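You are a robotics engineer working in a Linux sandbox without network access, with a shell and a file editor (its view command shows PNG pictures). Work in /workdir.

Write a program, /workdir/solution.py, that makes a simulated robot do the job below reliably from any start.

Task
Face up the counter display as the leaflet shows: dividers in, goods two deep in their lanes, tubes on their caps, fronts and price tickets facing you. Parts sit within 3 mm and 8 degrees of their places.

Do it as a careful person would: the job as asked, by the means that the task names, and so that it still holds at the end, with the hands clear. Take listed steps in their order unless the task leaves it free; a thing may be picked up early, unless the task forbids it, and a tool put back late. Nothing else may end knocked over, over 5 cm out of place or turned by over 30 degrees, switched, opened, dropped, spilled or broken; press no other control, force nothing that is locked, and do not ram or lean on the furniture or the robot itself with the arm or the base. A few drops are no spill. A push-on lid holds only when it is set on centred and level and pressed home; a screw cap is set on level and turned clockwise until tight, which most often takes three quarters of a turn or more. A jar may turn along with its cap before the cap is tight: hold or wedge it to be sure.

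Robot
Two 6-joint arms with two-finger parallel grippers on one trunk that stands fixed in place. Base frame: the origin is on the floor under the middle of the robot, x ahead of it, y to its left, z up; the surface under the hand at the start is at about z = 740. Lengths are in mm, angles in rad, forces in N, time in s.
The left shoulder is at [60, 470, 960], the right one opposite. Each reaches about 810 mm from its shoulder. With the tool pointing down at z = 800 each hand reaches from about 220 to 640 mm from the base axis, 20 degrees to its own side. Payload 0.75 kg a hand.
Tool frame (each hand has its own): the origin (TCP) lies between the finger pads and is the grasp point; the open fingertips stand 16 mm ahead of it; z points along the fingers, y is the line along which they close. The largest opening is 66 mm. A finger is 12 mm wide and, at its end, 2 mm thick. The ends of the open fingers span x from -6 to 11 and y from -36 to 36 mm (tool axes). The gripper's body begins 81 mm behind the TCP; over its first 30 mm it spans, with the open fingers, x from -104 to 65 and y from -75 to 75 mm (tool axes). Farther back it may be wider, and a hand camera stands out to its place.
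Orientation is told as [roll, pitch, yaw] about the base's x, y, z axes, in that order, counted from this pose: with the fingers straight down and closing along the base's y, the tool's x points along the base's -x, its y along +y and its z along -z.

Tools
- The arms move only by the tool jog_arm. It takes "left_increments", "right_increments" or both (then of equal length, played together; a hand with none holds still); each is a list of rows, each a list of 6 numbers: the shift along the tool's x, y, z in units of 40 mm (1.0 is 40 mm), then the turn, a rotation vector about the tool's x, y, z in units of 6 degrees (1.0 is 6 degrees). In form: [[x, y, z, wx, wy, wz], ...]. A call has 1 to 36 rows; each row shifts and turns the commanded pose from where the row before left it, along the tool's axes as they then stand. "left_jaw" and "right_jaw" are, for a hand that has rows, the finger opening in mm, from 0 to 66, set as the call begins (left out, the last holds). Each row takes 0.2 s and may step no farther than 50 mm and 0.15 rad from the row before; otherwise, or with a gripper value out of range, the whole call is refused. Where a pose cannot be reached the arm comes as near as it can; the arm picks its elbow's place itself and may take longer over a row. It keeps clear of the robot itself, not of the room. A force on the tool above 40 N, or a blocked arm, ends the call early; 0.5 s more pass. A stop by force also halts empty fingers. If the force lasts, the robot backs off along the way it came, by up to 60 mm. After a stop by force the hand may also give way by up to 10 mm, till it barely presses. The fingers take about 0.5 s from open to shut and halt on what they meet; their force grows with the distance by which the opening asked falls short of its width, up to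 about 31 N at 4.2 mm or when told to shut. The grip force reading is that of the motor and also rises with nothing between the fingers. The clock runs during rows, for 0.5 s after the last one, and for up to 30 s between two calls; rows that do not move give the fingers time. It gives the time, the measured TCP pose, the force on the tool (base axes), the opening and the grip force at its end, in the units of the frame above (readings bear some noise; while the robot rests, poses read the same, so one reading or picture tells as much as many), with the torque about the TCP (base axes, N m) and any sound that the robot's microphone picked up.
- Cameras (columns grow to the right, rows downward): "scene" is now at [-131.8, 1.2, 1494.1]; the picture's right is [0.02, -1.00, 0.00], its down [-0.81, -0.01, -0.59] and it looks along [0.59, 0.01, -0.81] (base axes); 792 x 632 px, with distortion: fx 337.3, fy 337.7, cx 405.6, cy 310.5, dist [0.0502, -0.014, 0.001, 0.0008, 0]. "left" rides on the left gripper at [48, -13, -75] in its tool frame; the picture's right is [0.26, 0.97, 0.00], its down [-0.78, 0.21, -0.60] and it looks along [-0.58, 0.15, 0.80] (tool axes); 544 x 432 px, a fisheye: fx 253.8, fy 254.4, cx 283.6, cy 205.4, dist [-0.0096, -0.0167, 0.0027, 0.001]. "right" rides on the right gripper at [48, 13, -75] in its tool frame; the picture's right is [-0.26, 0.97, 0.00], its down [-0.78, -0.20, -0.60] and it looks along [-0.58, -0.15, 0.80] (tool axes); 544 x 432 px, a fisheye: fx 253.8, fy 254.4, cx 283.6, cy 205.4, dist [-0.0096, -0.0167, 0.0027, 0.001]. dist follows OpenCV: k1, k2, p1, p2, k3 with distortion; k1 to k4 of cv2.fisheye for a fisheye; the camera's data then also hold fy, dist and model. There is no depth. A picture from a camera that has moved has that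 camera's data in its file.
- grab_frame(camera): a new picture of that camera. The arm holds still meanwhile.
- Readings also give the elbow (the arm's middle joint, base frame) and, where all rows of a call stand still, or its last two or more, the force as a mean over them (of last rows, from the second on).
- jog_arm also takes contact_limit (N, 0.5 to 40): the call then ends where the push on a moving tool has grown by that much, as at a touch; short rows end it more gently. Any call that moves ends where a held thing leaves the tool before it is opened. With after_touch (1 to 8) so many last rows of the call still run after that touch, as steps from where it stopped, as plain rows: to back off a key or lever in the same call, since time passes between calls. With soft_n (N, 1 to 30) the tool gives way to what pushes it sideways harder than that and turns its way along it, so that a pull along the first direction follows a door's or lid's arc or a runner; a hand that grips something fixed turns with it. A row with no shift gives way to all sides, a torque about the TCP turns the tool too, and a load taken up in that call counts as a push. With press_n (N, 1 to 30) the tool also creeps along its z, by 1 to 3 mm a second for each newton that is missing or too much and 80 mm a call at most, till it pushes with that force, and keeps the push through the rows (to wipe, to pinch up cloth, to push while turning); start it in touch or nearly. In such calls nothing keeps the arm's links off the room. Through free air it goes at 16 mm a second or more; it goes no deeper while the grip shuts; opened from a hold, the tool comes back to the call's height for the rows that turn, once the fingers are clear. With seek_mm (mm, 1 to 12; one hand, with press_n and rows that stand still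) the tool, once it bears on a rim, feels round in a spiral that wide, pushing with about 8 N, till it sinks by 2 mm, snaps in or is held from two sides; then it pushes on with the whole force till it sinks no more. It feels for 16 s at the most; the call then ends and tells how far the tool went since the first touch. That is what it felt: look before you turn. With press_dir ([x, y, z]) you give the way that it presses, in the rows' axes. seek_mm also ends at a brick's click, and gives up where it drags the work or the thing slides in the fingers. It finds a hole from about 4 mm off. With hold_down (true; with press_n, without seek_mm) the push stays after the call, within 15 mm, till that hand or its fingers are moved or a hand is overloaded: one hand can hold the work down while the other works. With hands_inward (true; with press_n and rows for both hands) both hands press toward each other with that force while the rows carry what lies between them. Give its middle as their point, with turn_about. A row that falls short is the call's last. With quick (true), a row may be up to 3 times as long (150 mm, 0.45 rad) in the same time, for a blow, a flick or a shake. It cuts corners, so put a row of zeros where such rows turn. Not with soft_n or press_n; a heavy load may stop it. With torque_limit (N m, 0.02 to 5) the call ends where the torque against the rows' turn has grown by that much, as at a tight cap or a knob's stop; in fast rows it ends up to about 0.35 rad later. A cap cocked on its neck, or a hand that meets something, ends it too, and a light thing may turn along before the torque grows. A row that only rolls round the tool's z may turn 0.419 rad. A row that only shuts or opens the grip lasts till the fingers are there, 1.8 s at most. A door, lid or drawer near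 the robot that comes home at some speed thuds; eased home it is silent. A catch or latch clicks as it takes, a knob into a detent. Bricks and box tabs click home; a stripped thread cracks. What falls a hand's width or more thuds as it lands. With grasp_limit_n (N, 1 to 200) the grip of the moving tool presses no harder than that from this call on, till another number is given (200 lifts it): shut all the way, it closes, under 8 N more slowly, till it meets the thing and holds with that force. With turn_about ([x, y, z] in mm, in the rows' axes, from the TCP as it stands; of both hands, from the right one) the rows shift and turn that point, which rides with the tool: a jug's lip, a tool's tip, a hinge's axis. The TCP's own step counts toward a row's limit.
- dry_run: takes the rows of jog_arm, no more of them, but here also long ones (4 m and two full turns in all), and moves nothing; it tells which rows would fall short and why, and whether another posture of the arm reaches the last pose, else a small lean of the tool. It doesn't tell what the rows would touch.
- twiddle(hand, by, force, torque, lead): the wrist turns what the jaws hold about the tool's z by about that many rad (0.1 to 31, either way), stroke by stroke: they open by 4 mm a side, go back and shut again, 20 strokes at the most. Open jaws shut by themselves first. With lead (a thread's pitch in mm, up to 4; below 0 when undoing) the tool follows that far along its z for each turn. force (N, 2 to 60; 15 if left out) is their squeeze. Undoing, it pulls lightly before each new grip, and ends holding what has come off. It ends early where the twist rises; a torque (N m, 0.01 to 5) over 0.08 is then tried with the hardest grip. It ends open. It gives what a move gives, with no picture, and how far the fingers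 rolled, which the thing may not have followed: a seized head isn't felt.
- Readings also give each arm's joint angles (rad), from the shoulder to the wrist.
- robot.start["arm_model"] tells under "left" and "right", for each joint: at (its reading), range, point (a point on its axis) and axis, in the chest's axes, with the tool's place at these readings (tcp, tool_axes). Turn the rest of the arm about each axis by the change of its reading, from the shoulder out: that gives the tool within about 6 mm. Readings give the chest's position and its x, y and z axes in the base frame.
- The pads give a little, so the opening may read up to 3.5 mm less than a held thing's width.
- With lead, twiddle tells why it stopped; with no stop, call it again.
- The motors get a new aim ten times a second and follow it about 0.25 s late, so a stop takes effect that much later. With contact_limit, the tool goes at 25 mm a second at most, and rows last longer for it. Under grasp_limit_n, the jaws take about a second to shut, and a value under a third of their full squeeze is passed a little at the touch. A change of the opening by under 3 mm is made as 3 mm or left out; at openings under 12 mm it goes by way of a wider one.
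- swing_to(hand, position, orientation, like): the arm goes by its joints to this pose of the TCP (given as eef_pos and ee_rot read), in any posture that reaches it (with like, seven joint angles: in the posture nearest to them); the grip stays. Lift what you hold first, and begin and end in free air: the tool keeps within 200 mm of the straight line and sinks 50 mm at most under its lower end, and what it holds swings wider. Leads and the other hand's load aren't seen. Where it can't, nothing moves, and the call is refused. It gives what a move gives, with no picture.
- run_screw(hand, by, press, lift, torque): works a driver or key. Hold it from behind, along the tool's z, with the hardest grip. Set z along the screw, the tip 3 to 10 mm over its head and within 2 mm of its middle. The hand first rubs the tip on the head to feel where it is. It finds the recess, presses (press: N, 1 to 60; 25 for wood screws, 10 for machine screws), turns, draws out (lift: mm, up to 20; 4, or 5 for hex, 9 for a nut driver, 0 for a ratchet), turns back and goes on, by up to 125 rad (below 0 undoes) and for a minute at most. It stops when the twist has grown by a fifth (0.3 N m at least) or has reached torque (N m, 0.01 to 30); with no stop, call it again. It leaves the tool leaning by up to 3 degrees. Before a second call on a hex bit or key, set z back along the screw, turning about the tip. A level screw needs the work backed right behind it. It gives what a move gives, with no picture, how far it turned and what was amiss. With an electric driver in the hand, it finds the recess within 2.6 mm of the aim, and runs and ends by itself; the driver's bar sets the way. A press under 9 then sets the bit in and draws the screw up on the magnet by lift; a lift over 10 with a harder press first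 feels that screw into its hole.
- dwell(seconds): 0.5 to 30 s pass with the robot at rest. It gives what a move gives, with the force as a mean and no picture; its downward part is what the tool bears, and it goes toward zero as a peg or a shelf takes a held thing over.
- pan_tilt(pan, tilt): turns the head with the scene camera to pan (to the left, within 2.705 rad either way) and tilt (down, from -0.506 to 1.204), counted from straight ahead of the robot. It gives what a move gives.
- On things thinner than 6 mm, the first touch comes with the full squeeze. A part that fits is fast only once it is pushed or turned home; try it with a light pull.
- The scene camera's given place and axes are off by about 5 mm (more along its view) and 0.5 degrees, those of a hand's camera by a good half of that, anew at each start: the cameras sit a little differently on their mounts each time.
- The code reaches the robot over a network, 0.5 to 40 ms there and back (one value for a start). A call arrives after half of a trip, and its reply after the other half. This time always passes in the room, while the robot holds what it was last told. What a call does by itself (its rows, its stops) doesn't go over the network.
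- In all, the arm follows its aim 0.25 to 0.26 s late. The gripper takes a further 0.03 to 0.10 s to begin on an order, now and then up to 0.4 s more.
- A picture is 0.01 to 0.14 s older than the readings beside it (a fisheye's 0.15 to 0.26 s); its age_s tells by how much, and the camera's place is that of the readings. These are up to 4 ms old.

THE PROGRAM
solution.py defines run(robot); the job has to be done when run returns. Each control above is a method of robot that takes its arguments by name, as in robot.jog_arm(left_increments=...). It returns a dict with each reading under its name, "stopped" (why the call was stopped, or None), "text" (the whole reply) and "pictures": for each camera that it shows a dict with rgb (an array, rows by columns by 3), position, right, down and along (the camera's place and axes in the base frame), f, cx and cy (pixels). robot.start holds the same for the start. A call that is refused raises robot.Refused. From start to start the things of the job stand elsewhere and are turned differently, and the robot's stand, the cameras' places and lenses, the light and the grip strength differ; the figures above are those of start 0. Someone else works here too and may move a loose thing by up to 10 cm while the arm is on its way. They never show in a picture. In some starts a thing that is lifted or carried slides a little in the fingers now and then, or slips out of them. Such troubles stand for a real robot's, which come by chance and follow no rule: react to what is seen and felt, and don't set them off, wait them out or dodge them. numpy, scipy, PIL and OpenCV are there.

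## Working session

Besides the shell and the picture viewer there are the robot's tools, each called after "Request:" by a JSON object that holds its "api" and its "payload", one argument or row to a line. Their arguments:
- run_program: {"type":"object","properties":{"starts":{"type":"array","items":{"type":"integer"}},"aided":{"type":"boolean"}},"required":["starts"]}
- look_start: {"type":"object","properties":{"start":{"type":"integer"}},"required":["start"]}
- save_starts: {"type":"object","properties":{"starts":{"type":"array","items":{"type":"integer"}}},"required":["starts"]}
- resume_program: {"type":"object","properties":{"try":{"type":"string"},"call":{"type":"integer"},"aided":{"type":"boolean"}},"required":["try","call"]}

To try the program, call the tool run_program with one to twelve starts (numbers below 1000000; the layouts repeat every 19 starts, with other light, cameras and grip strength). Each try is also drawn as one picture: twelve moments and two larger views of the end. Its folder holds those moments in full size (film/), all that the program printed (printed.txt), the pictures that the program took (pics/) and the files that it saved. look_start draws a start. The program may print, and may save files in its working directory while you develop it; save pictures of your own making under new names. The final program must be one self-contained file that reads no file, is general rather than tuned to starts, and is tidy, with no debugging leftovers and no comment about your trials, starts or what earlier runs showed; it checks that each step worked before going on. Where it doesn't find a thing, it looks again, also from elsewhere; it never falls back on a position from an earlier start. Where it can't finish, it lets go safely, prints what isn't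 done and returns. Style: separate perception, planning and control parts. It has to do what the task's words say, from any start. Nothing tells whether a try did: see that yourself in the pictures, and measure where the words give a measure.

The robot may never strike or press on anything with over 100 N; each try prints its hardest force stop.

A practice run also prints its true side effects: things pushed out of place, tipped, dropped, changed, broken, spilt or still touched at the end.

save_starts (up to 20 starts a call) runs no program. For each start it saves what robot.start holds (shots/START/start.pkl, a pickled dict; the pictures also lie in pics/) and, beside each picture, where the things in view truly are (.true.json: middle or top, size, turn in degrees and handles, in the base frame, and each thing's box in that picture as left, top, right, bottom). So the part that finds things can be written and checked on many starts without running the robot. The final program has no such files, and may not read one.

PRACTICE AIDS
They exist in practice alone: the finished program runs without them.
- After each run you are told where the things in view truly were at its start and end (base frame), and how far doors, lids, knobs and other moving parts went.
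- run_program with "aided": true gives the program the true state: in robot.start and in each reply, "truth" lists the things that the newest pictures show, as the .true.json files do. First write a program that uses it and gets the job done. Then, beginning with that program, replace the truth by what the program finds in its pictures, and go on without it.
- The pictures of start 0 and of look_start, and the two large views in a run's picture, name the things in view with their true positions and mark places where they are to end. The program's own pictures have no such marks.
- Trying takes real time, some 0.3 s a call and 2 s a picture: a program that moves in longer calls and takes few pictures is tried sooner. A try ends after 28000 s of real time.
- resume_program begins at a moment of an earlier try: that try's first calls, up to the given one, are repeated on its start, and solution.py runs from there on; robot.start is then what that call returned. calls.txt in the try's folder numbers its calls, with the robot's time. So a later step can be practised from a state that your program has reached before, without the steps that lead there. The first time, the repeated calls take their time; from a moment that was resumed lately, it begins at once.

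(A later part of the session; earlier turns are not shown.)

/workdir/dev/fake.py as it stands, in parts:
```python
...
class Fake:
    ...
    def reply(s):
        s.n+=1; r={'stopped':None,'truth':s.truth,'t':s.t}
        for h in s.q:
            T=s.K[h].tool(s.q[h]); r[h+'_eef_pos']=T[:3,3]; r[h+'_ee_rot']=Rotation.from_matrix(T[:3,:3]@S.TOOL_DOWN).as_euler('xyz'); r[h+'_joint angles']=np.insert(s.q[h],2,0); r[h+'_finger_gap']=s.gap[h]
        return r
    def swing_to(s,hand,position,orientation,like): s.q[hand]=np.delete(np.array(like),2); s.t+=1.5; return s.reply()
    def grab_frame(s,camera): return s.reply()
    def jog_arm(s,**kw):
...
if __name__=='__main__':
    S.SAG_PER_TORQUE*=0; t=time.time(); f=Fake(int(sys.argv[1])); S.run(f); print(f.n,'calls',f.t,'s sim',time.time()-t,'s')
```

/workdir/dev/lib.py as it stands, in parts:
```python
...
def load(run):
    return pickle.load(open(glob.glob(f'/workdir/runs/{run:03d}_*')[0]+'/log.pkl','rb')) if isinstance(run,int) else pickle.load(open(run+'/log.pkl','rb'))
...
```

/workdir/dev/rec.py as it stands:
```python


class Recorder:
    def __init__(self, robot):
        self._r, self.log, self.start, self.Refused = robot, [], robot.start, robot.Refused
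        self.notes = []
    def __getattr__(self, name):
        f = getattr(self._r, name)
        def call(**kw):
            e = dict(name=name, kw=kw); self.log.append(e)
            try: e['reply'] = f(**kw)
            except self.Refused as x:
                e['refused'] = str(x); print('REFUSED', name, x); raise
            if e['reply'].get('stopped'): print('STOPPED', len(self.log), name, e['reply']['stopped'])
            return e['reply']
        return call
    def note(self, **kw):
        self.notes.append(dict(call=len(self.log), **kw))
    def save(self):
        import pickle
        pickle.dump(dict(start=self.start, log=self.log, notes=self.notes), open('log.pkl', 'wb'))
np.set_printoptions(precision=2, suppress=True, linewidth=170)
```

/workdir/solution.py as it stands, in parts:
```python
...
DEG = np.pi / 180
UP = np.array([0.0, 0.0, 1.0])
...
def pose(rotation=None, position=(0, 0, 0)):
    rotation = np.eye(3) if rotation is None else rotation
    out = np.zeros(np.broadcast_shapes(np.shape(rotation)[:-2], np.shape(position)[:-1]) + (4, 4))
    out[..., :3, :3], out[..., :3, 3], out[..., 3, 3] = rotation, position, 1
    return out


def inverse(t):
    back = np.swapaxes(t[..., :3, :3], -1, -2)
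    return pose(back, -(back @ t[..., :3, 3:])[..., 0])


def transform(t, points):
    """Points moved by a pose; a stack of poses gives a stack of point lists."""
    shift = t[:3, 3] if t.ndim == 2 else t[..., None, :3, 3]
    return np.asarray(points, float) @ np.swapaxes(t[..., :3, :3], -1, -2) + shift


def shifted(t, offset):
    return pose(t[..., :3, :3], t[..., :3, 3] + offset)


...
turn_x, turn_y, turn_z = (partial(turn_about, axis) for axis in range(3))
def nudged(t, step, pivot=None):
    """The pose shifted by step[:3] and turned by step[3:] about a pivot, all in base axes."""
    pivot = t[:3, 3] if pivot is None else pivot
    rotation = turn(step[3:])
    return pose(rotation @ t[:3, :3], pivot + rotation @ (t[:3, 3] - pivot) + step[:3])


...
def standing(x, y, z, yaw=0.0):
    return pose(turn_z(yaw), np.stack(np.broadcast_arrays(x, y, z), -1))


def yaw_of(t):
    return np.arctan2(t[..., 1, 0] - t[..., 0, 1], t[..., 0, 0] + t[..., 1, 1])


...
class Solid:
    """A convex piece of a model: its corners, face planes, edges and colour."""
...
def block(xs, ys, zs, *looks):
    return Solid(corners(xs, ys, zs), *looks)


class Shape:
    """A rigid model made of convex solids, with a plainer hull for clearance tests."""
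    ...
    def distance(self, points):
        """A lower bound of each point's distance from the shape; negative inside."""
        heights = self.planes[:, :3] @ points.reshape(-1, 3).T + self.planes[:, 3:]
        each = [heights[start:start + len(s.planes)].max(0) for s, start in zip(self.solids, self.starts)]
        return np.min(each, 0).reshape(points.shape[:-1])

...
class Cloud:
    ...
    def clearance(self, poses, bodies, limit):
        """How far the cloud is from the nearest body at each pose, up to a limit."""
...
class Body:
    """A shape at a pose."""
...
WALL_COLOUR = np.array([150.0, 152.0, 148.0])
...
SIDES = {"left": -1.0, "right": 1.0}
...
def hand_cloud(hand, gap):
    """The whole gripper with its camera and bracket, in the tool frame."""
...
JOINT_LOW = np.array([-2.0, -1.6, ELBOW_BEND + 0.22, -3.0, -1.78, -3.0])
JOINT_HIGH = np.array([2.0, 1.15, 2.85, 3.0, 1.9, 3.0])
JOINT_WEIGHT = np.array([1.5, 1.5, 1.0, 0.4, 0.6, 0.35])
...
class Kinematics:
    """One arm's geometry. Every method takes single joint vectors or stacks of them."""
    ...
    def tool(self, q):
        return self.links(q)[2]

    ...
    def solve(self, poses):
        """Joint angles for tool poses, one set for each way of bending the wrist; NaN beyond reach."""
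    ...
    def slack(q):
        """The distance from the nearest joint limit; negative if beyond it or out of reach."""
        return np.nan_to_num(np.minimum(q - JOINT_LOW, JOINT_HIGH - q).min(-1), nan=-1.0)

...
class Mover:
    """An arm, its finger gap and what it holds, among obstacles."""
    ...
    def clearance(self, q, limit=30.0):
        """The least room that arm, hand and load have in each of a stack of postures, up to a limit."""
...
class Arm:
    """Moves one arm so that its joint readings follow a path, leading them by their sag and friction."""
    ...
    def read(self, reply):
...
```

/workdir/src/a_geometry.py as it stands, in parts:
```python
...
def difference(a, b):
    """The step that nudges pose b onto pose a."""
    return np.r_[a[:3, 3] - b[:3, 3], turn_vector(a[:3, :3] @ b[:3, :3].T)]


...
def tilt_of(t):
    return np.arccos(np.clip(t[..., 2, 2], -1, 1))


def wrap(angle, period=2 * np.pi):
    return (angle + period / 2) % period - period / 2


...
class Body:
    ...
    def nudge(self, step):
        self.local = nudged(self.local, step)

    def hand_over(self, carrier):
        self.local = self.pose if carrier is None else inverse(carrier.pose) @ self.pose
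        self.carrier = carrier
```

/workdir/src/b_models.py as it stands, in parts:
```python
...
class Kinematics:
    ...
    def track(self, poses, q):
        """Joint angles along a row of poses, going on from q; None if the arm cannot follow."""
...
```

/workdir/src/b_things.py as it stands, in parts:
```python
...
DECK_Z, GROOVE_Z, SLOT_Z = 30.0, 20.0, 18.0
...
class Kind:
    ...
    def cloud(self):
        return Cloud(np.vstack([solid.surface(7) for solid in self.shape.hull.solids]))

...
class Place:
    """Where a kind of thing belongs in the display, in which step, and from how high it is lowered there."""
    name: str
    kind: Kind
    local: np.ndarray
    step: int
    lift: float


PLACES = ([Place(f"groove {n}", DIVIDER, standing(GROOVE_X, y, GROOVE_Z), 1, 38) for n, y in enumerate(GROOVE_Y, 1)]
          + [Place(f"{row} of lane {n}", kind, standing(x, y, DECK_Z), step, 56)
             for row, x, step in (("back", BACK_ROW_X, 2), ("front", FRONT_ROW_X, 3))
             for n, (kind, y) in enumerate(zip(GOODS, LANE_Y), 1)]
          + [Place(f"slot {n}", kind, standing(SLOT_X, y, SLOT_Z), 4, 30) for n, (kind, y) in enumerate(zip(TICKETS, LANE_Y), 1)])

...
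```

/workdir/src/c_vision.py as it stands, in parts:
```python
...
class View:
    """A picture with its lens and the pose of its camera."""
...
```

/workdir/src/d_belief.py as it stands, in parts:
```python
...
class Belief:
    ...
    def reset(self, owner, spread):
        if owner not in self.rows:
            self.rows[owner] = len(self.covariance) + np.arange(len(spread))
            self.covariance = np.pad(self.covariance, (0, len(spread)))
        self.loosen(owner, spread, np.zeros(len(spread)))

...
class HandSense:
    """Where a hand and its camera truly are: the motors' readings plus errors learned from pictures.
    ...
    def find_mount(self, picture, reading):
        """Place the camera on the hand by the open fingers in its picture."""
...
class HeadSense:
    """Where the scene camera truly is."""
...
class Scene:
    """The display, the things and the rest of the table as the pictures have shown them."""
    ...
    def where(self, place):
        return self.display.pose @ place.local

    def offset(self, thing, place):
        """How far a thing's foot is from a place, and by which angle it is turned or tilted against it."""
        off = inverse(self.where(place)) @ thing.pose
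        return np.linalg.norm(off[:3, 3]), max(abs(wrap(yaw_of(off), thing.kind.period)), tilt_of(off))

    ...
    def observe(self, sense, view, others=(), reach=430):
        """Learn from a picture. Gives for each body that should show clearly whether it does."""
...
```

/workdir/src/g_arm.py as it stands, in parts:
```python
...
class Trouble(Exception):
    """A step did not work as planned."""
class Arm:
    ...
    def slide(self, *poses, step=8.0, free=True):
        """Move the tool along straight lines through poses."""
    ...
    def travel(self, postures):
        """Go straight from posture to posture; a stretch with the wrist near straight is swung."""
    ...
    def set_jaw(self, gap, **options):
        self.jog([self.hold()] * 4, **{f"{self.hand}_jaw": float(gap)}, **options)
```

```bash
cd /workdir; cat > src/f_plans.py <<'E'


# ======================================================================
# Planning: which hand takes what, how, and by way of which spots
# ======================================================================

MODELS = tuple(Kinematics(hand) for hand in SIDES)
MARGIN = np.array([0.1, 0.08, 0.17, 0.1, 0.1, 0.1])
STANDOFF, TABLE_LIFT, HOP_COST = 90.0, 30.0, 5.0
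GRIP, OUTSIDE, ABOVE, GATE = 0, 4, 6, 8
ANY_THING = Shape([block(TABLE_X, TABLE_Y, (0, 205))])


def stations(tools, lift):
    """Tool poses on the empty hand's way from a grasp (up to OUTSIDE) and on the loaded hand's (up to GATE)."""
    back = np.array([0, 12, 28, 55, STANDOFF, 0, 0, 25, 50])[:, None]
    up = np.array([0, 0, 0, 0, 0, 0.5, 1, 1, 1])[:, None] * lift
    return shifted(tools[..., None, :, :], up * UP - back * tools[..., None, :3, 2])


def reach(tools):
    """Postures for rows of tool poses, by arm and wrist bend, and the strain of each row."""
    q = np.swapaxes(np.stack([model.solve(tools) for model in MODELS]), -2, -3)
    room = np.minimum(q - JOINT_LOW, JOINT_HIGH - q).min(-2) / MARGIN
    room[..., 4] = np.minimum(room[..., 4], np.abs(q[..., 4]).min(-1) / 0.25)
    easy = (room.min(-1) > 1) & (np.ptp(q, axis=-2).max(-1) < 1.2)
    return q, np.where(easy, np.sum(np.maximum(room, 1) ** -2.0, -1), np.inf)


@dataclass
class Access:
    """The postures and cost of taking or leaving a thing at a pose, by arm, grasp and wrist bend."""
    pose: np.ndarray
    lift: float
    postures: np.ndarray
    costs: np.ndarray


@dataclass
class Hop:
    """One carry of a thing: into its place, or to a spot on the table if place is None."""
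    thing: Thing
    place: Place
    hand: str
    grasp: Grasp
    source: np.ndarray
    target: np.ndarray
    goal: np.ndarray
    lift: float
    cost: float


class Planner:
    def __init__(self, scene, rng):
        self.scene, self.rng = scene, rng
        self.spot_tables = {}

    def access(self, kind, at, lift, bodies):
        q, costs = reach(stations(at @ kind.tools, lift))
        loose = [b for b in bodies if isinstance(b, Thing) and b.place is None]
        fixed = [b for b in bodies if b not in loose]
        gaps = np.array([grasp.gap for grasp in kind.grasps])
        for arm, gap in itertools.product(range(2), set(gaps)):
            grasp, bend = np.nonzero(np.isfinite(costs[arm]) & (gaps == gap)[:, None])
            if not len(grasp):
                continue
            ways = q[arm, grasp, bend]
            room = np.minimum(*[Mover(MODELS[arm], group, gap).clearance(ways.reshape(-1, 6), 20 + more) - more
                                for group, more in ((fixed, 0), (loose, 5))]).reshape(len(ways), -1).min(1)
            carried = MODELS[arm].tool(ways[:, OUTSIDE + 1:]) @ inverse(kind.tools[grasp, None])
            free = kind.cloud.clearance(carried.reshape(-1, 4, 4), bodies, 5).reshape(len(ways), -1).min(1) > 1.5
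            costs[arm, grasp, bend] += np.where(free & (room > 2.5), (7 / np.maximum(room, 1)) ** 2, np.inf)
        return Access(at, lift, q, costs + np.array([grasp.cost for grasp in kind.grasps])[:, None] / 2)

    def spots(self, kind):
        """Upright poses all over the table, and the strain of each by arm and grasp."""
        if kind not in self.spot_tables:
            x, y, yaw = self.rng.uniform((TABLE_X[0] + 45, -560, -np.pi), (300, 560, np.pi), (2500, 3)).T
            poses = self.scene.table.pose @ standing(x, y, 0, yaw)
            poses = poses[(np.abs(poses[:, 1, 3]) < 480) & (self.room_at(kind, poses, [self.scene.display]) > 12)]
            tools = stations(poses[:, None] @ kind.tools, TABLE_LIFT)[:, :, [GRIP, OUTSIDE, GATE]]
            strain = np.concatenate([reach(part)[1].min(-1) for part in np.array_split(tools, 12)], 1)
            self.spot_tables[kind] = poses, np.moveaxis(strain, 0, 1) + [grasp.cost / 2 for grasp in kind.grasps]
        return self.spot_tables[kind]

    def room_at(self, kind, poses, bodies):
        """How far a thing standing at each pose would be from other bodies and from the table's edge."""
        inside = transform(inverse(self.scene.table.pose) @ poses, kind.shape.hull.points)
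        edge = np.minimum(inside[..., 0] - TABLE_X[0], TABLE_Y[1] - np.abs(inside[..., 1])).min(1)
        return np.minimum(edge, kind.cloud.clearance(poses, [b for b in bodies if b is not self.scene.table], 70))

    @staticmethod
    def hop(thing, place, source, target, onward=0.0):
        """The best single carry between two accesses."""
        way = source.postures[:, :, :, None, GATE] - target.postures[:, :, None, :, GATE]
        costs = (source.costs[..., None] + target.costs[:, :, None]
                 + 0.25 * np.nan_to_num(np.linalg.norm(way * JOINT_WEIGHT, axis=-1)))
        arm, grasp, first, second = np.unravel_index(np.argmin(costs), costs.shape)
        if np.isinf(costs.min()):
            return None
        return Hop(thing, place, MODELS[arm].hand, thing.kind.grasps[grasp], source.postures[arm, grasp, first],
                   target.postures[arm, grasp, second], target.pose, target.lift, costs.min() + onward)

    def relay(self, thing, source, finish, bodies, allowed=None):
        """The first hop of the cheapest chain of spots. finish: the last hop's cost by arm and grasp.

        With allowed, a mask of spots, the thing is only to be set aside on one of them.
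        """
        poses, strain = self.spots(thing.kind)
        room = self.room_at(thing.kind, poses, bodies)
        crowding = np.where(room > 14, (25 / np.maximum(room, 1)) ** 2, np.inf)
        walk = np.linalg.norm(poses[:, :3, 3] - source.pose[:3, 3], axis=1) / 400
        strain, start, checked = strain.copy(), source.costs.min(-1), {}
        for _ in range(60):
            last = (strain + finish).min((1, 2)) + crowding
            middle = strain + last[:, None, None] + HOP_COST
            before = (strain + middle.min(0)).min((1, 2)) + crowding
            onward = np.minimum(last, before)
            if allowed is not None:
                onward = np.where(allowed, crowding + 0.3 * np.minimum(onward, 20), np.inf)
            total = (strain + start).min((1, 2)) + onward + walk
            chain = [np.argmin(total)]
            if np.isinf(total[chain[0]]):
                return None
            if allowed is None and before[chain[0]] < last[chain[0]]:
                chain.append(np.argmin((middle + strain[chain[0]]).min((1, 2))))
            unchecked = [spot for spot in chain if spot not in checked]
            if not unchecked:
                return self.hop(thing, None, source, checked[chain[0]], onward[chain[0]] + HOP_COST)
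            checked[unchecked[0]] = self.access(thing.kind, poses[unchecked[0]], TABLE_LIFT, bodies)
            strain[unchecked[0]] = checked[unchecked[0]].costs.min(-1)
        return None

    def entries(self, place, bodies):
        """The accesses to a place: one for each way round that the thing may sit."""
        at = self.scene.where(place)
        return [self.access(place.kind, at @ standing(0, 0, 0, yaw), place.lift, bodies)
                for yaw in np.arange(0, 2 * np.pi - 0.1, place.kind.period)]

    def exit(self, thing, bodies):
        lift = 56.0 if DISPLAY.hull.distance(transform(inverse(self.scene.display.pose), thing.pose[:3, 3])) < 3 else TABLE_LIFT
        return self.access(thing.kind, thing.pose, lift, bodies)

    def first_hops(self, jobs, ignored=()):
        """For pairs of a thing and a place, the first hop of a way that brings it there."""
        direct, others = [], []
        for thing, place in jobs:
            bodies = self.scene.bodies(but=(thing, *ignored))
            source, targets = self.exit(thing, bodies), self.entries(place, bodies)
            direct += [hop for hop in (self.hop(thing, place, source, target) for target in targets) if hop]
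            finish = np.min([target.costs.min(-1) for target in targets], 0)
            if np.isfinite(finish.min()) and np.isfinite(source.costs.min()):
                others.append((source.costs.min() + finish.min(), thing, source, finish, bodies))
        hops = direct
        for least, *job in sorted(others, key=lambda job: job[0]):
            if least + HOP_COST + 2 < min((hop.cost for hop in hops), default=np.inf):
                hops += filter(None, [self.relay(*job)])
        return sorted(hops, key=lambda hop: hop.cost)

    def vantage(self, sense, point, near, distance=280.0, azimuth=None):
        """A posture close to another from which the hand's camera sees a point, above all things."""
        count = 3000
        around = self.rng.uniform(-np.pi, np.pi, count) if azimuth is None else self.rng.normal(azimuth, 0.25, count)
        tilt, far = self.rng.uniform(0, 0.95, count), self.rng.uniform(0.75, 1.7, count) * distance
        sight = turn_z(around) @ turn_y(np.pi - tilt) @ turn_z(self.rng.uniform(-np.pi, np.pi, count))
        cameras = pose(sight @ turn_x(self.rng.uniform(-0.35, 0.05, count)), point - far[:, None] * sight[..., 2])
        q = sense.model.solve(cameras @ inverse(sense.mount))
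        cost = np.linalg.norm((q - near) * JOINT_WEIGHT, axis=-1) + 2 * np.abs(far / distance - 1)[:, None]
        usable = (sense.model.slack(q) > 0.12) & (np.abs(q[..., 4]) > 0.3)
        q = q[usable][np.argsort(cost[usable])]
        mover = Mover(sense.model, self.scene.backdrop + [Body(ANY_THING, self.scene.table.pose)])
        for part in np.array_split(q, 1 + len(q) // 100):
            free = part[mover.clearance(part, 25) >= 25] if len(part) else part
            if len(free):
                return free[0]
        return None
E
cat > dev/bx.sh <<'E'
#!/bin/bash
cd /workdir; cat src/*.py dev/rec.py "${@/#/dev/}" > solution.py
E
cat > dev/truth.py <<'E'


KINDS = {k.name: k for k in (DIVIDER,) + GOODS + TICKETS}
def true_pose(t):
    return standing(*t['centre'][:2], t['foot_top_z'][0] if 'foot_top_z' in t else t['centre'][2] - t['size'][2] / 2, (t['yaw'] + 90) * DEG)
def fill_from_truth(scene, truth, rng, noise=1.0):
    b = [t for t in truth if t['name'] == 'blue price ticket'][0]['centre']
    scene.display.local = standing(b[0], 50 * round((b[1] - 42.5) / 50), 740); scene.belief.reset(scene.display, 2 * RESTING * [1, 1, 1, 1, 1, .1])
    scene.backdrop = [Body(Shape([block((460, 700), (-650, 650), (0, 400), WALL_COLOUR, False)]), pose(), scene.display)]
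    for t in truth:
        if t['name'] == 'leaflet':
            pts = [(x, y, z) for x in (-210, 210) for y, z in ((-97, 0), (97, 0), (60, 265), (70, 265))]
            scene.backdrop.append(Body(Shape([Solid(pts, (250, 250, 250), False)]), standing(*t['centre'][:2], 740, t['yaw'] * DEG)))
        elif t['name'] in KINDS:
            scene.add(KINDS[t['name']], nudged(true_pose(t), rng.normal(size=6) * RESTING * noise), 2.5 * RESTING)
E
cat > dev/t2.py <<'E'
exec(open('lib.py').read()); exec(open('truth.py').read())
import sys
def start_truth(st):
    tr={}
    for c in ('scene','left','right'):
        for t in json.load(open(f'/workdir/shots/{st}/pics/000_{c}.true.json'))['things']: tr[(t['name'],*t['centre'])]=t
    return list(tr.values())
def describe(hop):
    g=hop.grasp.pose; z=g[:3,2]
    return '%-18s %s -> %-16s (%4.0f %4.0f %4.0f) %s h%3.0f tilt %2.0f cost %.1f'%(hop.thing.kind.name,np.round(hop.thing.pose[:2,3]),hop.place.name if hop.place else 'spot',*hop.goal[:2,3],yaw_of(hop.goal)/DEG,hop.hand[0],g[2,3],np.arccos(-z[2])/DEG,hop.cost)
if __name__=='__main__':
  for k in KINDS.values():
    bad=[i for i,g in enumerate(k.grasps) if hand_cloud('left',g.gap).clearance(stations(g.pose,0)[:5],[Body(k.shape,pose())],9).min()<3]
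    print(k.name,len(k.grasps),'self-colliding',bad)
  for st in map(int,sys.argv[1:]):
    rng=np.random.default_rng(0); sc=Scene(); fill_from_truth(sc,start_truth(st),rng,0); pl=Planner(sc,rng); print('start',st,len(sc.things),sc.display.pose[:2,3])
    for step in (1,2,3):
        for n in range(14):
            t0=time.time(); jobs=[(t,p) for p in PLACES if p.step==step and not any(t.place is p for t in sc.things) for t in sc.things if t.kind is p.kind and t.place is None]
            if not jobs: break
            hops=pl.first_hops(jobs)
            if not hops: print('  STUCK',[(t.kind.name,p.name) for t,p in jobs]); break
            h=hops[0]; print('  ',describe(h),'%.1fs'%(time.time()-t0)); h.thing.local=h.goal; h.thing.place=h.place
E
cd dev; OMP_NUM_THREADS=1 python t2.py 0 2
```

```text
lane divider 36 self-colliding []
orange tube 50 self-colliding []
navy tube 50 self-colliding []
white tube 50 self-colliding []
green serum box 40 self-colliding []
orange price ticket 42 self-colliding []
blue price ticket 42 self-colliding []
white price ticket 42 self-colliding []
green price ticket 42 self-colliding []
start 0 15 [408. -50.]
   lane divider       [ 402. -354.] -> groove 3         ( 575 -130    0) r h 47 tilt 30 cost 1.4 0.6s
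   lane divider       [340. 142.] -> groove 2         ( 575  -50    0) r h 47 tilt 42 cost 2.7 0.2s
   lane divider       [328. -76.] -> spot             ( 333  -76   88) r h 47 tilt  0 cost 8.6 0.8s
   lane divider       [333. -76.] -> groove 1         ( 575   30  180) l h 47 tilt 42 cost 2.8 0.1s
   navy tube          [ 506. -303.] -> back of lane 2   ( 602  -10    0) r h 92 tilt 62 cost 3.1 0.6s
   green serum box    [ 591. -327.] -> back of lane 4   ( 602 -170    0) r h116 tilt 25 cost 1.8 0.4s
   orange tube        [466. 238.] -> back of lane 1   ( 602   70    0) l h184 tilt 74 cost 3.5 0.3s
  STUCK [('white tube', 'back of lane 3'), ('white tube', 'back of lane 3')]
   white tube         [ 499. -456.] -> front of lane 3  ( 546  -90    0) r h164 tilt 50 cost 1.6 0.4s
   navy tube          [384. 434.] -> front of lane 2  ( 546  -10    0) l h 92 tilt 62 cost 3.6 0.2s
   orange tube        [ 606. -459.] -> spot             ( 343  -77  -11) r h191 tilt 25 cost 8.3 1.7s
   orange tube        [343. -77.] -> front of lane 1  ( 546   70    0) l h184 tilt 74 cost 1.5 0.2s
   green serum box    [612. 288.] -> spot             ( 343 -114   82) l h116 tilt 50 cost 11.4 1.2s
   green serum box    [ 343. -114.] -> front of lane 4  ( 546 -170    0) r h116 tilt 74 cost 4.6 0.1s
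start 2 15 [ 358. -150.]
   lane divider       [ 307. -414.] -> groove 3         ( 525 -230  180) r h 47 tilt  0 cost 1.3 0.8s
   lane divider       [401. -83.] -> groove 2         ( 525 -150  180) r h 47 tilt 30 cost 1.8 0.4s
   lane divider       [436. 228.] -> spot             ( 294  -63  -90) l h 47 tilt  0 cost 8.6 0.7s
   lane divider       [294. -63.] -> groove 1         ( 525  -70    0) r h 47 tilt 15 cost 1.4 0.1s
   green serum box    [ 465. -403.] -> back of lane 4   ( 552 -270    0) r h116 tilt 25 cost 1.1 0.6s
   navy tube          [ 586. -344.] -> back of lane 2   ( 552 -110    0) r h194 tilt 50 cost 1.6 0.5s
   white tube         [ 551. -432.] -> spot             ( 521 -433   -5) r h171 tilt  0 cost 7.1 2.3s
   white tube         [ 521. -433.] -> back of lane 3   ( 552 -190    0) r h171 tilt 25 cost 1.3 0.3s
   orange tube        [488. 102.] -> spot             ( 534  134   10) l h191 tilt 25 cost 8.2 2.8s
   orange tube        [534. 134.] -> back of lane 1   ( 552  -30    0) l h184 tilt 74 cost 2.4 0.2s
   navy tube          [311. 129.] -> front of lane 2  ( 496 -110    0) r h 92 tilt 62 cost 2.4 0.3s
   white tube         [413. 346.] -> spot             ( 360  142   10) l h171 tilt  0 cost 7.4 1.1s
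   white tube         [360. 142.] -> front of lane 3  ( 496 -190    0) r h164 tilt 62 cost 1.7 0.3s
   orange tube        [ 423. -591.] -> spot             ( 419 -469   89) r h191 tilt  0 cost 8.5 0.7s
   orange tube        [ 419. -469.] -> front of lane 1  ( 496  -30    0) r h 92 tilt 62 cost 3.3 0.2s
   green serum box    [671. 195.] -> spot             ( 318  147   81) l h116 tilt 38 cost 11.3 1.4s
   green serum box    [318. 147.] -> front of lane 4  ( 496 -270    0) r h116 tilt 74 cost 5.0 0.1s
```

```bash
cd /workdir; python - <<'E'
p='src/b_things.py'; s=open(p).read()
s=s.replace('''    """Where a kind of thing belongs in the display, in which step, and from how high it is lowered there."""''','''    """Where a kind of thing belongs, in which step, from how high it is lowered there and how deep it sinks."""''')
s=s.replace('''    step: int
    lift: float
''','''    step: int
    lift: float
    depth: float = 0.0
''').replace('GROOVE_Z), 1, 38)','GROOVE_Z), 1, 38, DECK_Z - GROOVE_Z)').replace('SLOT_Z), 4, 30)','SLOT_Z), 4, 30, DECK_Z - SLOT_Z)')
open(p,'w').write(s)
E
cat > src/h_skills.py <<'E'


# ======================================================================
# Control: looking, picking and placing
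# ======================================================================

PARK = np.array([-0.6, -0.6, 1.9, 0.0, 1.5, 0.0])
HOVER = 4.0


class Worker:
    """Both arms with their cameras, and the scene that they work in."""

    def __init__(self, robot):
        self.robot, self.rng = robot, np.random.default_rng(0)
        self.scene = Scene()
        self.planner = Planner(self.scene, self.rng)
        self.head = HeadSense(robot.start["pictures"]["scene"], self.scene.belief)
        self.arms = {hand: Arm(robot, HandSense(hand, self.scene.belief)) for hand in SIDES}
        for hand, arm in self.arms.items():
            arm.sense.find_mount(robot.start["pictures"][hand], arm.reading)

    def held(self, arm):
        return next((thing for thing in self.scene.things if thing.carrier is arm.sense.body), None)

    def picture(self, sense):
        return View(self.robot.grab_frame(camera=sense.name)["pictures"][sense.name])

    def look(self, arm, thing=None):
        """Take in a picture of the hand's camera; the thing, if given, has to be where it is believed to be."""
        seen = self.scene.observe(arm.sense, self.picture(arm.sense))
        if thing is not None and seen.get(thing, 0) < 0.4:
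            raise Trouble(f"the {thing.kind.name} is not where it was expected")

    def go(self, arm, q):
        """Travel to a posture through free air, with the other arm out of the way."""
        for other in self.arms.values():
            if other is not arm and q is not PARK:
                self.park(other)
        thing = self.held(arm)
        load = (thing.kind.cloud, thing.local) if thing else ()
        route = Mover(arm.model, self.scene.bodies(but=[thing]), arm.gap, *load).route(arm.q, q, self.rng)
        if route is None:
            raise Trouble(f"the {arm.hand} arm finds no free way")
        arm.travel(route)

    def park(self, arm):
        if np.abs(arm.q - PARK).max() > 0.15:
            self.go(arm, PARK)

    @staticmethod
    def miss(arm, goal, point):
        """How far a point on the tool is from where the goal pose has it; turns and height count less."""
        way = np.r_[transform(goal, point) - transform(arm.pose, point), difference(goal, arm.pose)[3:]]
        return np.linalg.norm(way * [1, 1, 0.5, 30, 30, 45])

    def settle(self, arm, goal, point=(0, 0, 0), within=0.7, tries=4):
        for _ in range(tries):
            if self.miss(arm, goal, point) < within:
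                break
            arm.slide(goal)

    def pick(self, arm, hop):
        thing, grasp = hop.thing, hop.grasp

        def tool(back):
            return thing.pose @ grasp.pose @ pose(None, (0, 0, -back))
        arm.set_jaw(grasp.gap)
        self.go(arm, hop.source[OUTSIDE])
        self.look(arm, thing)
        arm.slide(tool(36))
        self.look(arm, thing)
        self.settle(arm, tool(36), within=2)
        arm.slide(tool(0))
        self.settle(arm, tool(0), within=1.2, tries=2)
        arm.set_jaw(0)
        if not grasp.width - 4.5 < arm.gap < grasp.width + 4:
            raise Trouble(f"the fingers did not close on the {thing.kind.name}")
        thing.hand_over(arm.sense.body)
        thing.place = None
        thing.nudge(np.r_[0, -transform(thing.local, grasp.pose[:3, 3])[1], 0, 0, 0, 0])
        self.scene.belief.reset(thing, 2 * FREE)
        arm.sense.payload = thing.kind.mass
        arm.slide(*stations(arm.pose, hop.lifts[0])[[ABOVE, GATE]])
        self.look(arm, thing)

    def put(self, arm, hop):
        thing = hop.thing
        depth = hop.place.depth if hop.place else 0.0

        def tool(up):
            goal = self.scene.display.pose @ hop.goal
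            return shifted(goal, up * UP) @ inverse(thing.local)
        way = arm.model.track(stations(tool(0), hop.lifts[1])[[GATE]], hop.target[GATE])
        if way is None:
            raise Trouble(f"the {thing.kind.name} sits too far askew in the fingers")
        self.go(arm, way[0])
        self.look(arm, thing)
        arm.slide(tool(hop.lifts[1]), tool(depth + 14))
        self.look(arm, thing)
        for _ in range(4):
            self.settle(arm, tool(depth + HOVER), thing.local[:3, 3], 0.7 if hop.place else 2)
            self.look(arm, thing)
            if self.miss(arm, tool(depth + HOVER), thing.local[:3, 3]) < (1.1 if hop.place else 3):
                break
        arm.slide(tool(-2), step=2, free=False)
        self.look(arm, thing)
        arm.sense.payload = 0.0
        arm.set_jaw(hop.grasp.gap)
        thing.hand_over(None)
        goal = self.scene.display.pose @ hop.goal
        thing.local = standing(*thing.pose[:2, 3], goal[2, 3], yaw_of(thing.pose))
        thing.place = hop.place
        self.scene.belief.reset(thing, 1.5 * (FREE if depth else RESTING))
        arm.slide(arm.pose @ pose(None, (0, 0, -STANDOFF)))
        self.look(arm, thing)
E
python - <<'E'
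p='/workdir/src/f_plans.py'; s=open(p).read()
s=s.replace('''    goal: np.ndarray
    lift: float
''','''    goal: np.ndarray
    lifts: tuple
''').replace('''    @staticmethod
    def hop(thing,''','''    def hop(self, thing,''').replace('''target.postures[arm, grasp, second], target.pose, target.lift, costs.min() + onward)''','''target.postures[arm, grasp, second], inverse(self.scene.display.pose) @ target.pose,
                   (source.lift, target.lift), costs.min() + onward)''').replace('''or to a spot on the table if place is None."""''','''or else to a spot on the table; the goal is in the display's frame."""''')
open(p,'w').write(s)
p='/workdir/dev/t2.py'; s=open(p).read()
s=s.replace('h.thing.local=h.goal','h.thing.local=sc.display.pose@h.goal')
open(p,'w').write(s)
E
cat > dev/spy.py <<'E'


import time
def fm(v, k=1): return ' '.join('%5.1f' % (x * k) for x in v)
def short(b): return ''.join(w[0] for w in b.kind.name.split()) if isinstance(b, Thing) else 'D'
def describe(hop):
    g = hop.grasp.pose; z = g[:3, 2]
    return '%-18s %s -> %-16s (%4.0f %4.0f %4.0f) %s h%3.0f tilt %2.0f az %4.0f cost %.1f' % (hop.thing.kind.name, np.round(hop.thing.pose[:2, 3]), hop.place.name if hop.place else 'spot', *hop.goal[:2, 3], yaw_of(hop.goal) / DEG, hop.hand[0], g[2, 3], np.arccos(-z[2]) / DEG, np.arctan2(-g[0, 1], g[1, 1]) / DEG + 180, hop.cost)
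def truth_error(robot, scene, thing):
    tr = [t for t in robot.log[-1]['reply'].get('truth', []) if t['name'] == thing.kind.name]
    if not tr: return ''
    t = min(tr, key=lambda t: np.linalg.norm(t['centre'] - thing.centre))
    return 'err %s yaw %5.1f tilt %s/%.1f' % (fm(thing.centre - t['centre']), wrap(yaw_of(thing.pose) - (t['yaw'] + 90) * DEG, thing.kind.period) / DEG, t.get('tilt'), tilt_of(thing.pose) / DEG)
def spy(robot, worker):
    scene = worker.scene; observe = scene.observe; worker.focus = None
    def watched(sense, view, *a, **k):
        t0 = time.time(); before = sense.body.pose; seen = observe(sense, view, *a, **k); d = difference(sense.body.pose, before); f = worker.focus
        robot.note(kind='pic', hand=sense.name, camera=view.pose, gain=view.gain, tool=sense.body.pose, gap=worker.arms[sense.name].gap if sense.name in SIDES else 0, display=scene.display.pose, things=[(t.kind.name, t.pose, t.missing) for t in scene.things])
        extra = ''
        if f is not None:
            extra = truth_error(robot, scene, f) + ' at %s' % fm((inverse(scene.display.pose) @ f.pose)[:3, 3])
            if f.carrier is not None:
                e = difference(f.local, inverse(worker.grasp.pose)); extra += ' in hand %s|%s' % (fm(transform(f.local, worker.grasp.pose[:3, 3])), fm(e[3:], 1 / DEG))
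        print('  #%d %s d %.1f/%.1f [%s] %s %.1fs' % (len(robot.log), sense.name[0], np.linalg.norm(d[:3]), np.linalg.norm(d[3:]) / DEG, ' '.join('%s%s%.0f' % ('*' if b is f else '', short(b), 100 * v) for b, v in seen.items() if b is f or v < .5 or b is scene.display), extra, time.time() - t0))
        return seen
    scene.observe = watched
    for name in ('pick', 'put'):
        def wrapped(arm, hop, f=getattr(worker, name), name=name):
            worker.focus, worker.grasp = hop.thing, hop.grasp
            if name == 'pick': print('#%d t=%.0f' % (len(robot.log), arm.reply['t']), describe(hop))
            f(arm, hop)
            if name == 'pick': print('  holds: gap %.1f (width %.1f) grip %.1f' % (arm.gap, hop.grasp.width, arm.reply[arm.hand + '_grasp_force']))
            elif hop.place: print('  placed: off %.1f mm %.1f deg' % tuple(np.array(scene.offset(hop.thing, hop.place)) / [1, DEG]))
        setattr(worker, name, wrapped)
E
cat > dev/e5.py <<'E'


def run(robot):
    robot = Recorder(robot)
    try:
        w = Worker(robot); sc = w.scene; spy(robot, w)
        fill_from_truth(sc, robot.start['truth'], w.rng)
        for a in w.arms.values(): w.park(a)
        sc.things = []; fill_from_truth(sc, robot.grab_frame(camera='scene')['truth'], w.rng); print(len(sc.things), 'things')
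        for a in w.arms.values():
            for az in (0, 1.0, -1.0):
                q = w.planner.vantage(a.sense, transform(sc.display.pose, (100, 0, 30)), a.q, 330, az)
                if q is not None: w.go(a, q); w.look(a)
        for step in (1, 2, 3):
            for n in range(10):
                jobs = [(t, p) for p in PLACES if p.step == step and not any(t.place is p for t in sc.things) for t in sc.things if t.kind is p.kind and t.place is None]
                hops = w.planner.first_hops(jobs) if jobs else []
                if not hops: break
                hop = hops[0]; a = w.arms[hop.hand]
                w.pick(a, hop); w.put(a, hop)
    except Trouble as e: print('TROUBLE', e)
    finally: robot.save()
E
dev/bx.sh truth.py spy.py e5.py; cd dev; python - <<'E'
import re
s=open('fake.py').read()
s=s.replace("def grab_frame(s,camera): return s.reply()","def grab_frame(s,camera): return dict(s.reply(),pictures=s.start['pictures'])")
s=s.replace("r[h+'_finger_gap']=s.gap[h]","r[h+'_finger_gap']=s.gap[h] or s.width; r[h+'_grasp_force']=0")
s=s.replace("S.SAG_PER_TORQUE*=0;","""S.SAG_PER_TORQUE*=0; S.SAG_PER_LOAD*=0; S.Scene.observe=lambda s,*a,**k:{t:1 for t in s.things}; _p=S.Worker.pick
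    def pick(s,arm,hop): f.width=hop.grasp.width; _p(s,arm,hop)
    S.Worker.pick=pick;""")
open('fake.py','w').write(s)
E
OMP_NUM_THREADS=1 python fake.py 2 | grep -v '^  #' | tail -40
```

```text
  placed: off 0.0 mm 0.0 deg
#38 t=73 lane divider       [ 307. -415.] -> groove 3         ( 167  -80  180) r h 47 tilt  0 az    0 cost 1.4
  holds: gap 3.8 (width 3.8) grip 0.0
  placed: off 0.0 mm 0.0 deg
#60 t=26 lane divider       [436. 230.] -> spot             ( -65   64  -69) l h 47 tilt  0 az  180 cost 10.6
  holds: gap 3.8 (width 3.8) grip 0.0
#84 t=116 lane divider       [293. -86.] -> groove 1         ( 167   80    0) r h 47 tilt 15 az  360 cost 1.4
  holds: gap 3.8 (width 3.8) grip 0.0
  placed: off 0.0 mm 0.0 deg
#106 t=191 green serum box    [ 464. -403.] -> back of lane 4   ( 194 -120    0) r h116 tilt 25 az  360 cost 1.0
  holds: gap 50.0 (width 50.0) grip 0.0
  placed: off 0.0 mm 0.0 deg
#127 t=221 navy tube          [ 585. -344.] -> back of lane 2   ( 194   40    0) r h194 tilt 50 az   90 cost 1.6
  holds: gap 3.0 (width 3.0) grip 0.0
  placed: off 0.0 mm 0.0 deg
#150 t=159 white tube         [413. 346.] -> spot             ( -67  119   58) l h171 tilt 25 az  270 cost 7.9
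  holds: gap 3.0 (width 3.0) grip 0.0
#172 t=268 white tube         [291. -31.] -> back of lane 3   ( 194  -40    0) r h171 tilt 25 az   90 cost 1.4
  holds: gap 3.0 (width 3.0) grip 0.0
  placed: off 0.0 mm 0.0 deg
#195 t=312 orange tube        [486. 102.] -> back of lane 1   ( 194  120    0) l h184 tilt 74 az  270 cost 2.6
  holds: gap 3.0 (width 3.0) grip 0.0
  placed: off 0.0 mm 0.0 deg
#217 t=349 navy tube          [311. 130.] -> front of lane 2  ( 138   40    0) r h 92 tilt 62 az   12 cost 2.4
  holds: gap 53.7 (width 53.7) grip 0.0
  placed: off 0.0 mm 0.0 deg
#240 t=420 white tube         [ 551. -432.] -> front of lane 3  ( 138  -40    0) r h 92 tilt 56 az   12 cost 4.0
  holds: gap 54.2 (width 54.2) grip 0.0
  placed: off 0.0 mm 0.0 deg
#265 t=464 orange tube        [ 424. -592.] -> spot             ( 124 -299   81) r h191 tilt  0 az   90 cost 8.5
  holds: gap 3.0 (width 3.0) grip 0.0
#286 t=498 orange tube        [ 482. -449.] -> front of lane 1  ( 138  120    0) r h 92 tilt 62 az  348 cost 3.3
  holds: gap 53.2 (width 53.2) grip 0.0
  placed: off 0.0 mm 0.0 deg
#310 t=387 green serum box    [673. 196.] -> spot             ( -56  296   85) l h116 tilt 38 az  270 cost 11.4
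  holds: gap 44.0 (width 44.0) grip 0.0
#335 t=555 green serum box    [302. 146.] -> front of lane 4  ( 138 -120    0) r h116 tilt 74 az  360 cost 4.9
  holds: gap 50.0 (width 50.0) grip 0.0
TROUBLE the right arm finds no free way
346 calls 619.3000000000039 s sim 26.208553075790405 s
```

Request:
{"api": "run_program", "payload": {
  "starts": [2],
  "aided": true
}}

```text
start 2: the program ran to its end; ended at 305 s after 154 calls; force stops 0; side effects: fu blue back is still touched; picture: runs/007_start2/film.png
truly, at the start (base frame, mm): lane divider middle [436.0, 228.0, 767.0], turned -149.0 degrees; lane divider middle [401.0, -83.0, 767.0], turned -160.0 degrees; lane divider middle [307.0, -414.0, 767.0], turned 69.0 degrees; orange tube middle [488.0, 102.0, 835.0], turned -68.0 degrees; orange tube middle [423.0, -591.0, 835.0], turned 34.0 degrees; orange price ticket middle [358.0, -277.0, 770.0], turned -90.0 degrees; navy tube middle [586.0, -344.0, 840.0], turned -131.0 degrees; navy tube middle [311.0, 129.0, 840.0], turned -23.0 degrees; blue price ticket middle [358.0, -107.0, 770.0], turned -90.0 degrees; white tube middle [413.0, 346.0, 825.0], turned 69.0 degrees; white tube middle [551.0, -432.0, 825.0], turned -8.0 degrees; white price ticket middle [358.0, -22.0, 770.0], turned -90.0 degrees; green serum box middle [465.0, -403.0, 807.0], turned -104.0 degrees; green serum box middle [671.0, 195.0, 807.0], turned -48.0 degrees; green price ticket middle [358.0, -192.0, 770.0], turned -90.0 degrees
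truly, at the end (base frame, mm): lane divider middle [525.0, -70.0, 792.0], turned 90.0 degrees; lane divider middle [524.0, -149.0, 792.0], turned 90.0 degrees; lane divider middle [525.0, -230.0, 787.0], turned 90.0 degrees; orange tube middle [488.0, 102.0, 835.0], turned -68.0 degrees; orange tube middle [423.0, -591.0, 835.0], turned 34.0 degrees; orange price ticket middle [358.0, -277.0, 770.0], turned -90.0 degrees; navy tube middle [586.0, -344.0, 840.0], turned -131.0 degrees; navy tube middle [311.0, 129.0, 840.0], turned -23.0 degrees; blue price ticket middle [358.0, -107.0, 770.0], turned -90.0 degrees; white tube middle [413.0, 346.0, 825.0], turned 69.0 degrees; white tube middle [551.0, -432.0, 825.0], turned -8.0 degrees; white price ticket middle [358.0, -22.0, 770.0], turned -90.0 degrees; green serum box middle [552.0, -267.0, 837.0], turned -90.0 degrees; green serum box middle [671.0, 195.0, 807.0], turned -48.0 degrees; green price ticket middle [358.0, -192.0, 770.0], turned -90.0 degrees; leaflet middle [791.0, -167.0, 873.0], turned -77.0 degrees
2   0.3| -0.0  -0.1  -0.1 0.4s
  holds: gap 3.0 (width 3.8) grip 21.9
  #108 r d 0.8/0.2 [D91 *ld93] err   0.5   0.4  -0.5 yaw   0.1 tilt 1/0.1 at 142.3  80.1 103.0 in hand  -1.2  -0.3   0.6| -0.1  -0.1  -0.2 0.5s
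  #110 r d 0.4/0.1 [D89 *ld72 ot45] err   0.8   0.3  -1.0 yaw   0.4 tilt 1/0.2 at 167.6  79.1  44.5 in hand  -1.3  -0.3   0.7| -0.1  -0.1  -0.2 0.4s
  #115 r d 0.3/0.1 [D90 *ld63 ot42] err   0.6   0.5  -0.6 yaw   0.2 tilt 0/0.3 at 166.0  80.3  33.8 in hand  -1.2  -0.3   0.8| -0.1  -0.2  -0.2 0.4s
  #117 r d 0.1/0.0 [D91 *ld46 ld47 ot42] err   1.8   0.6  -1.6 yaw   0.1 tilt 5/0.7 at 169.8  80.4  22.9 in hand  -1.2  -0.2   0.7| -0.1  -0.2  -0.1 0.4s
  #120 r d 0.5/0.1 [D91 *ld47] err   2.6  -1.2  -4.6 yaw   0.0 tilt 5/1.0 at 170.2  78.9  19.9 0.5s
  placed: off 3.4 mm 1.0 deg
#120 t=237 green serum box    [ 465. -404.] -> back of lane 4   ( 194 -120    0) r h116 tilt 25 az  360 cost 1.1
  #123 r d 1.8/0.3 [D84 ld41 ld25 ld35 wt46 *gsb92] err   0.9  -1.0   0.5 yaw   0.3 tilt 0/0.0 at 108.3 -254.4   0.0 0.7s
  #125 r d 0.4/0.1 [D87 ld49 ld31 ld35 wt46 *gsb93] err   1.0  -1.0   0.5 yaw   0.2 tilt 0/0.0 at 108.4 -254.4   0.0 0.7s
  #132 r d 0.8/0.2 [D82 ld45 ld24 ld39 wt46 *gsb92] err   0.8  -1.9   0.6 yaw   0.3 tilt 0/0.8 at  86.6 -249.0  74.1 in hand   0.4  -0.3  -0.1| -0.6   0.1  -0.4 0.7s
  holds: gap 48.8 (width 50.0) grip 21.8
  #135 r d 1.1/0.2 [D78 ld35 *gsb87] err   1.5  -0.4   0.7 yaw   0.1 tilt 1/0.5 at 176.5 -117.6 135.2 in hand   0.3  -0.3  -0.0| -0.7  -0.1  -0.5 0.7s
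  #137 r d 0.5/0.2 [D80 ld44 *gsb62] err   0.7  -1.4   0.0 yaw  -0.1 tilt 0/0.2 at 194.9 -122.0  44.5 in hand   0.3  -0.4   0.0| -0.8  -0.3  -0.6 0.9s
  #140 r d 0.3/0.0 [D82 ld48 ld29 *gsb69] err   0.8  -0.7  -0.7 yaw   0.0 tilt 1/0.1 at 194.1 -120.1  33.8 in hand   0.3  -0.3  -0.0| -0.8  -0.4  -0.6 1.4s
  #142 r d 0.1/0.1 [D82 ld39 *gsb81] err   1.4  -1.2  -0.7 yaw   0.4 tilt 1/0.2 at 196.0 -119.8  29.7 in hand   0.5  -0.2  -0.0| -0.9  -0.6  -0.6 0.9s
  #145 r d 0.2/0.0 [D84 ld33 ld48 *gsb79] err   1.5  -0.9   0.5 yaw   0.4 tilt 0/0.0 at 195.9 -118.2  30.0 1.1s
  placed: off 2.3 mm 0.4 deg
#145 t=281 navy tube          [ 588. -346.] -> back of lane 2   ( 194   40    0) r h194 tilt 50 az   90 cost 1.5
  #149 r d 1.1/0.3 [D77 ld40 ld21 *nt70] err   2.2  -1.7  -0.0 yaw   0.1 tilt 0/0.0 at 230.6 -196.0  -0.1 0.7s
  #151 r d 0.6/0.1 [D72 ld41 ld23 *nt76 wt14] err   2.3  -1.7  -0.0 yaw   0.1 tilt 0/0.0 at 230.6 -196.1  -0.1 0.6s
TROUBLE the fingers did not close on the navy tube
```

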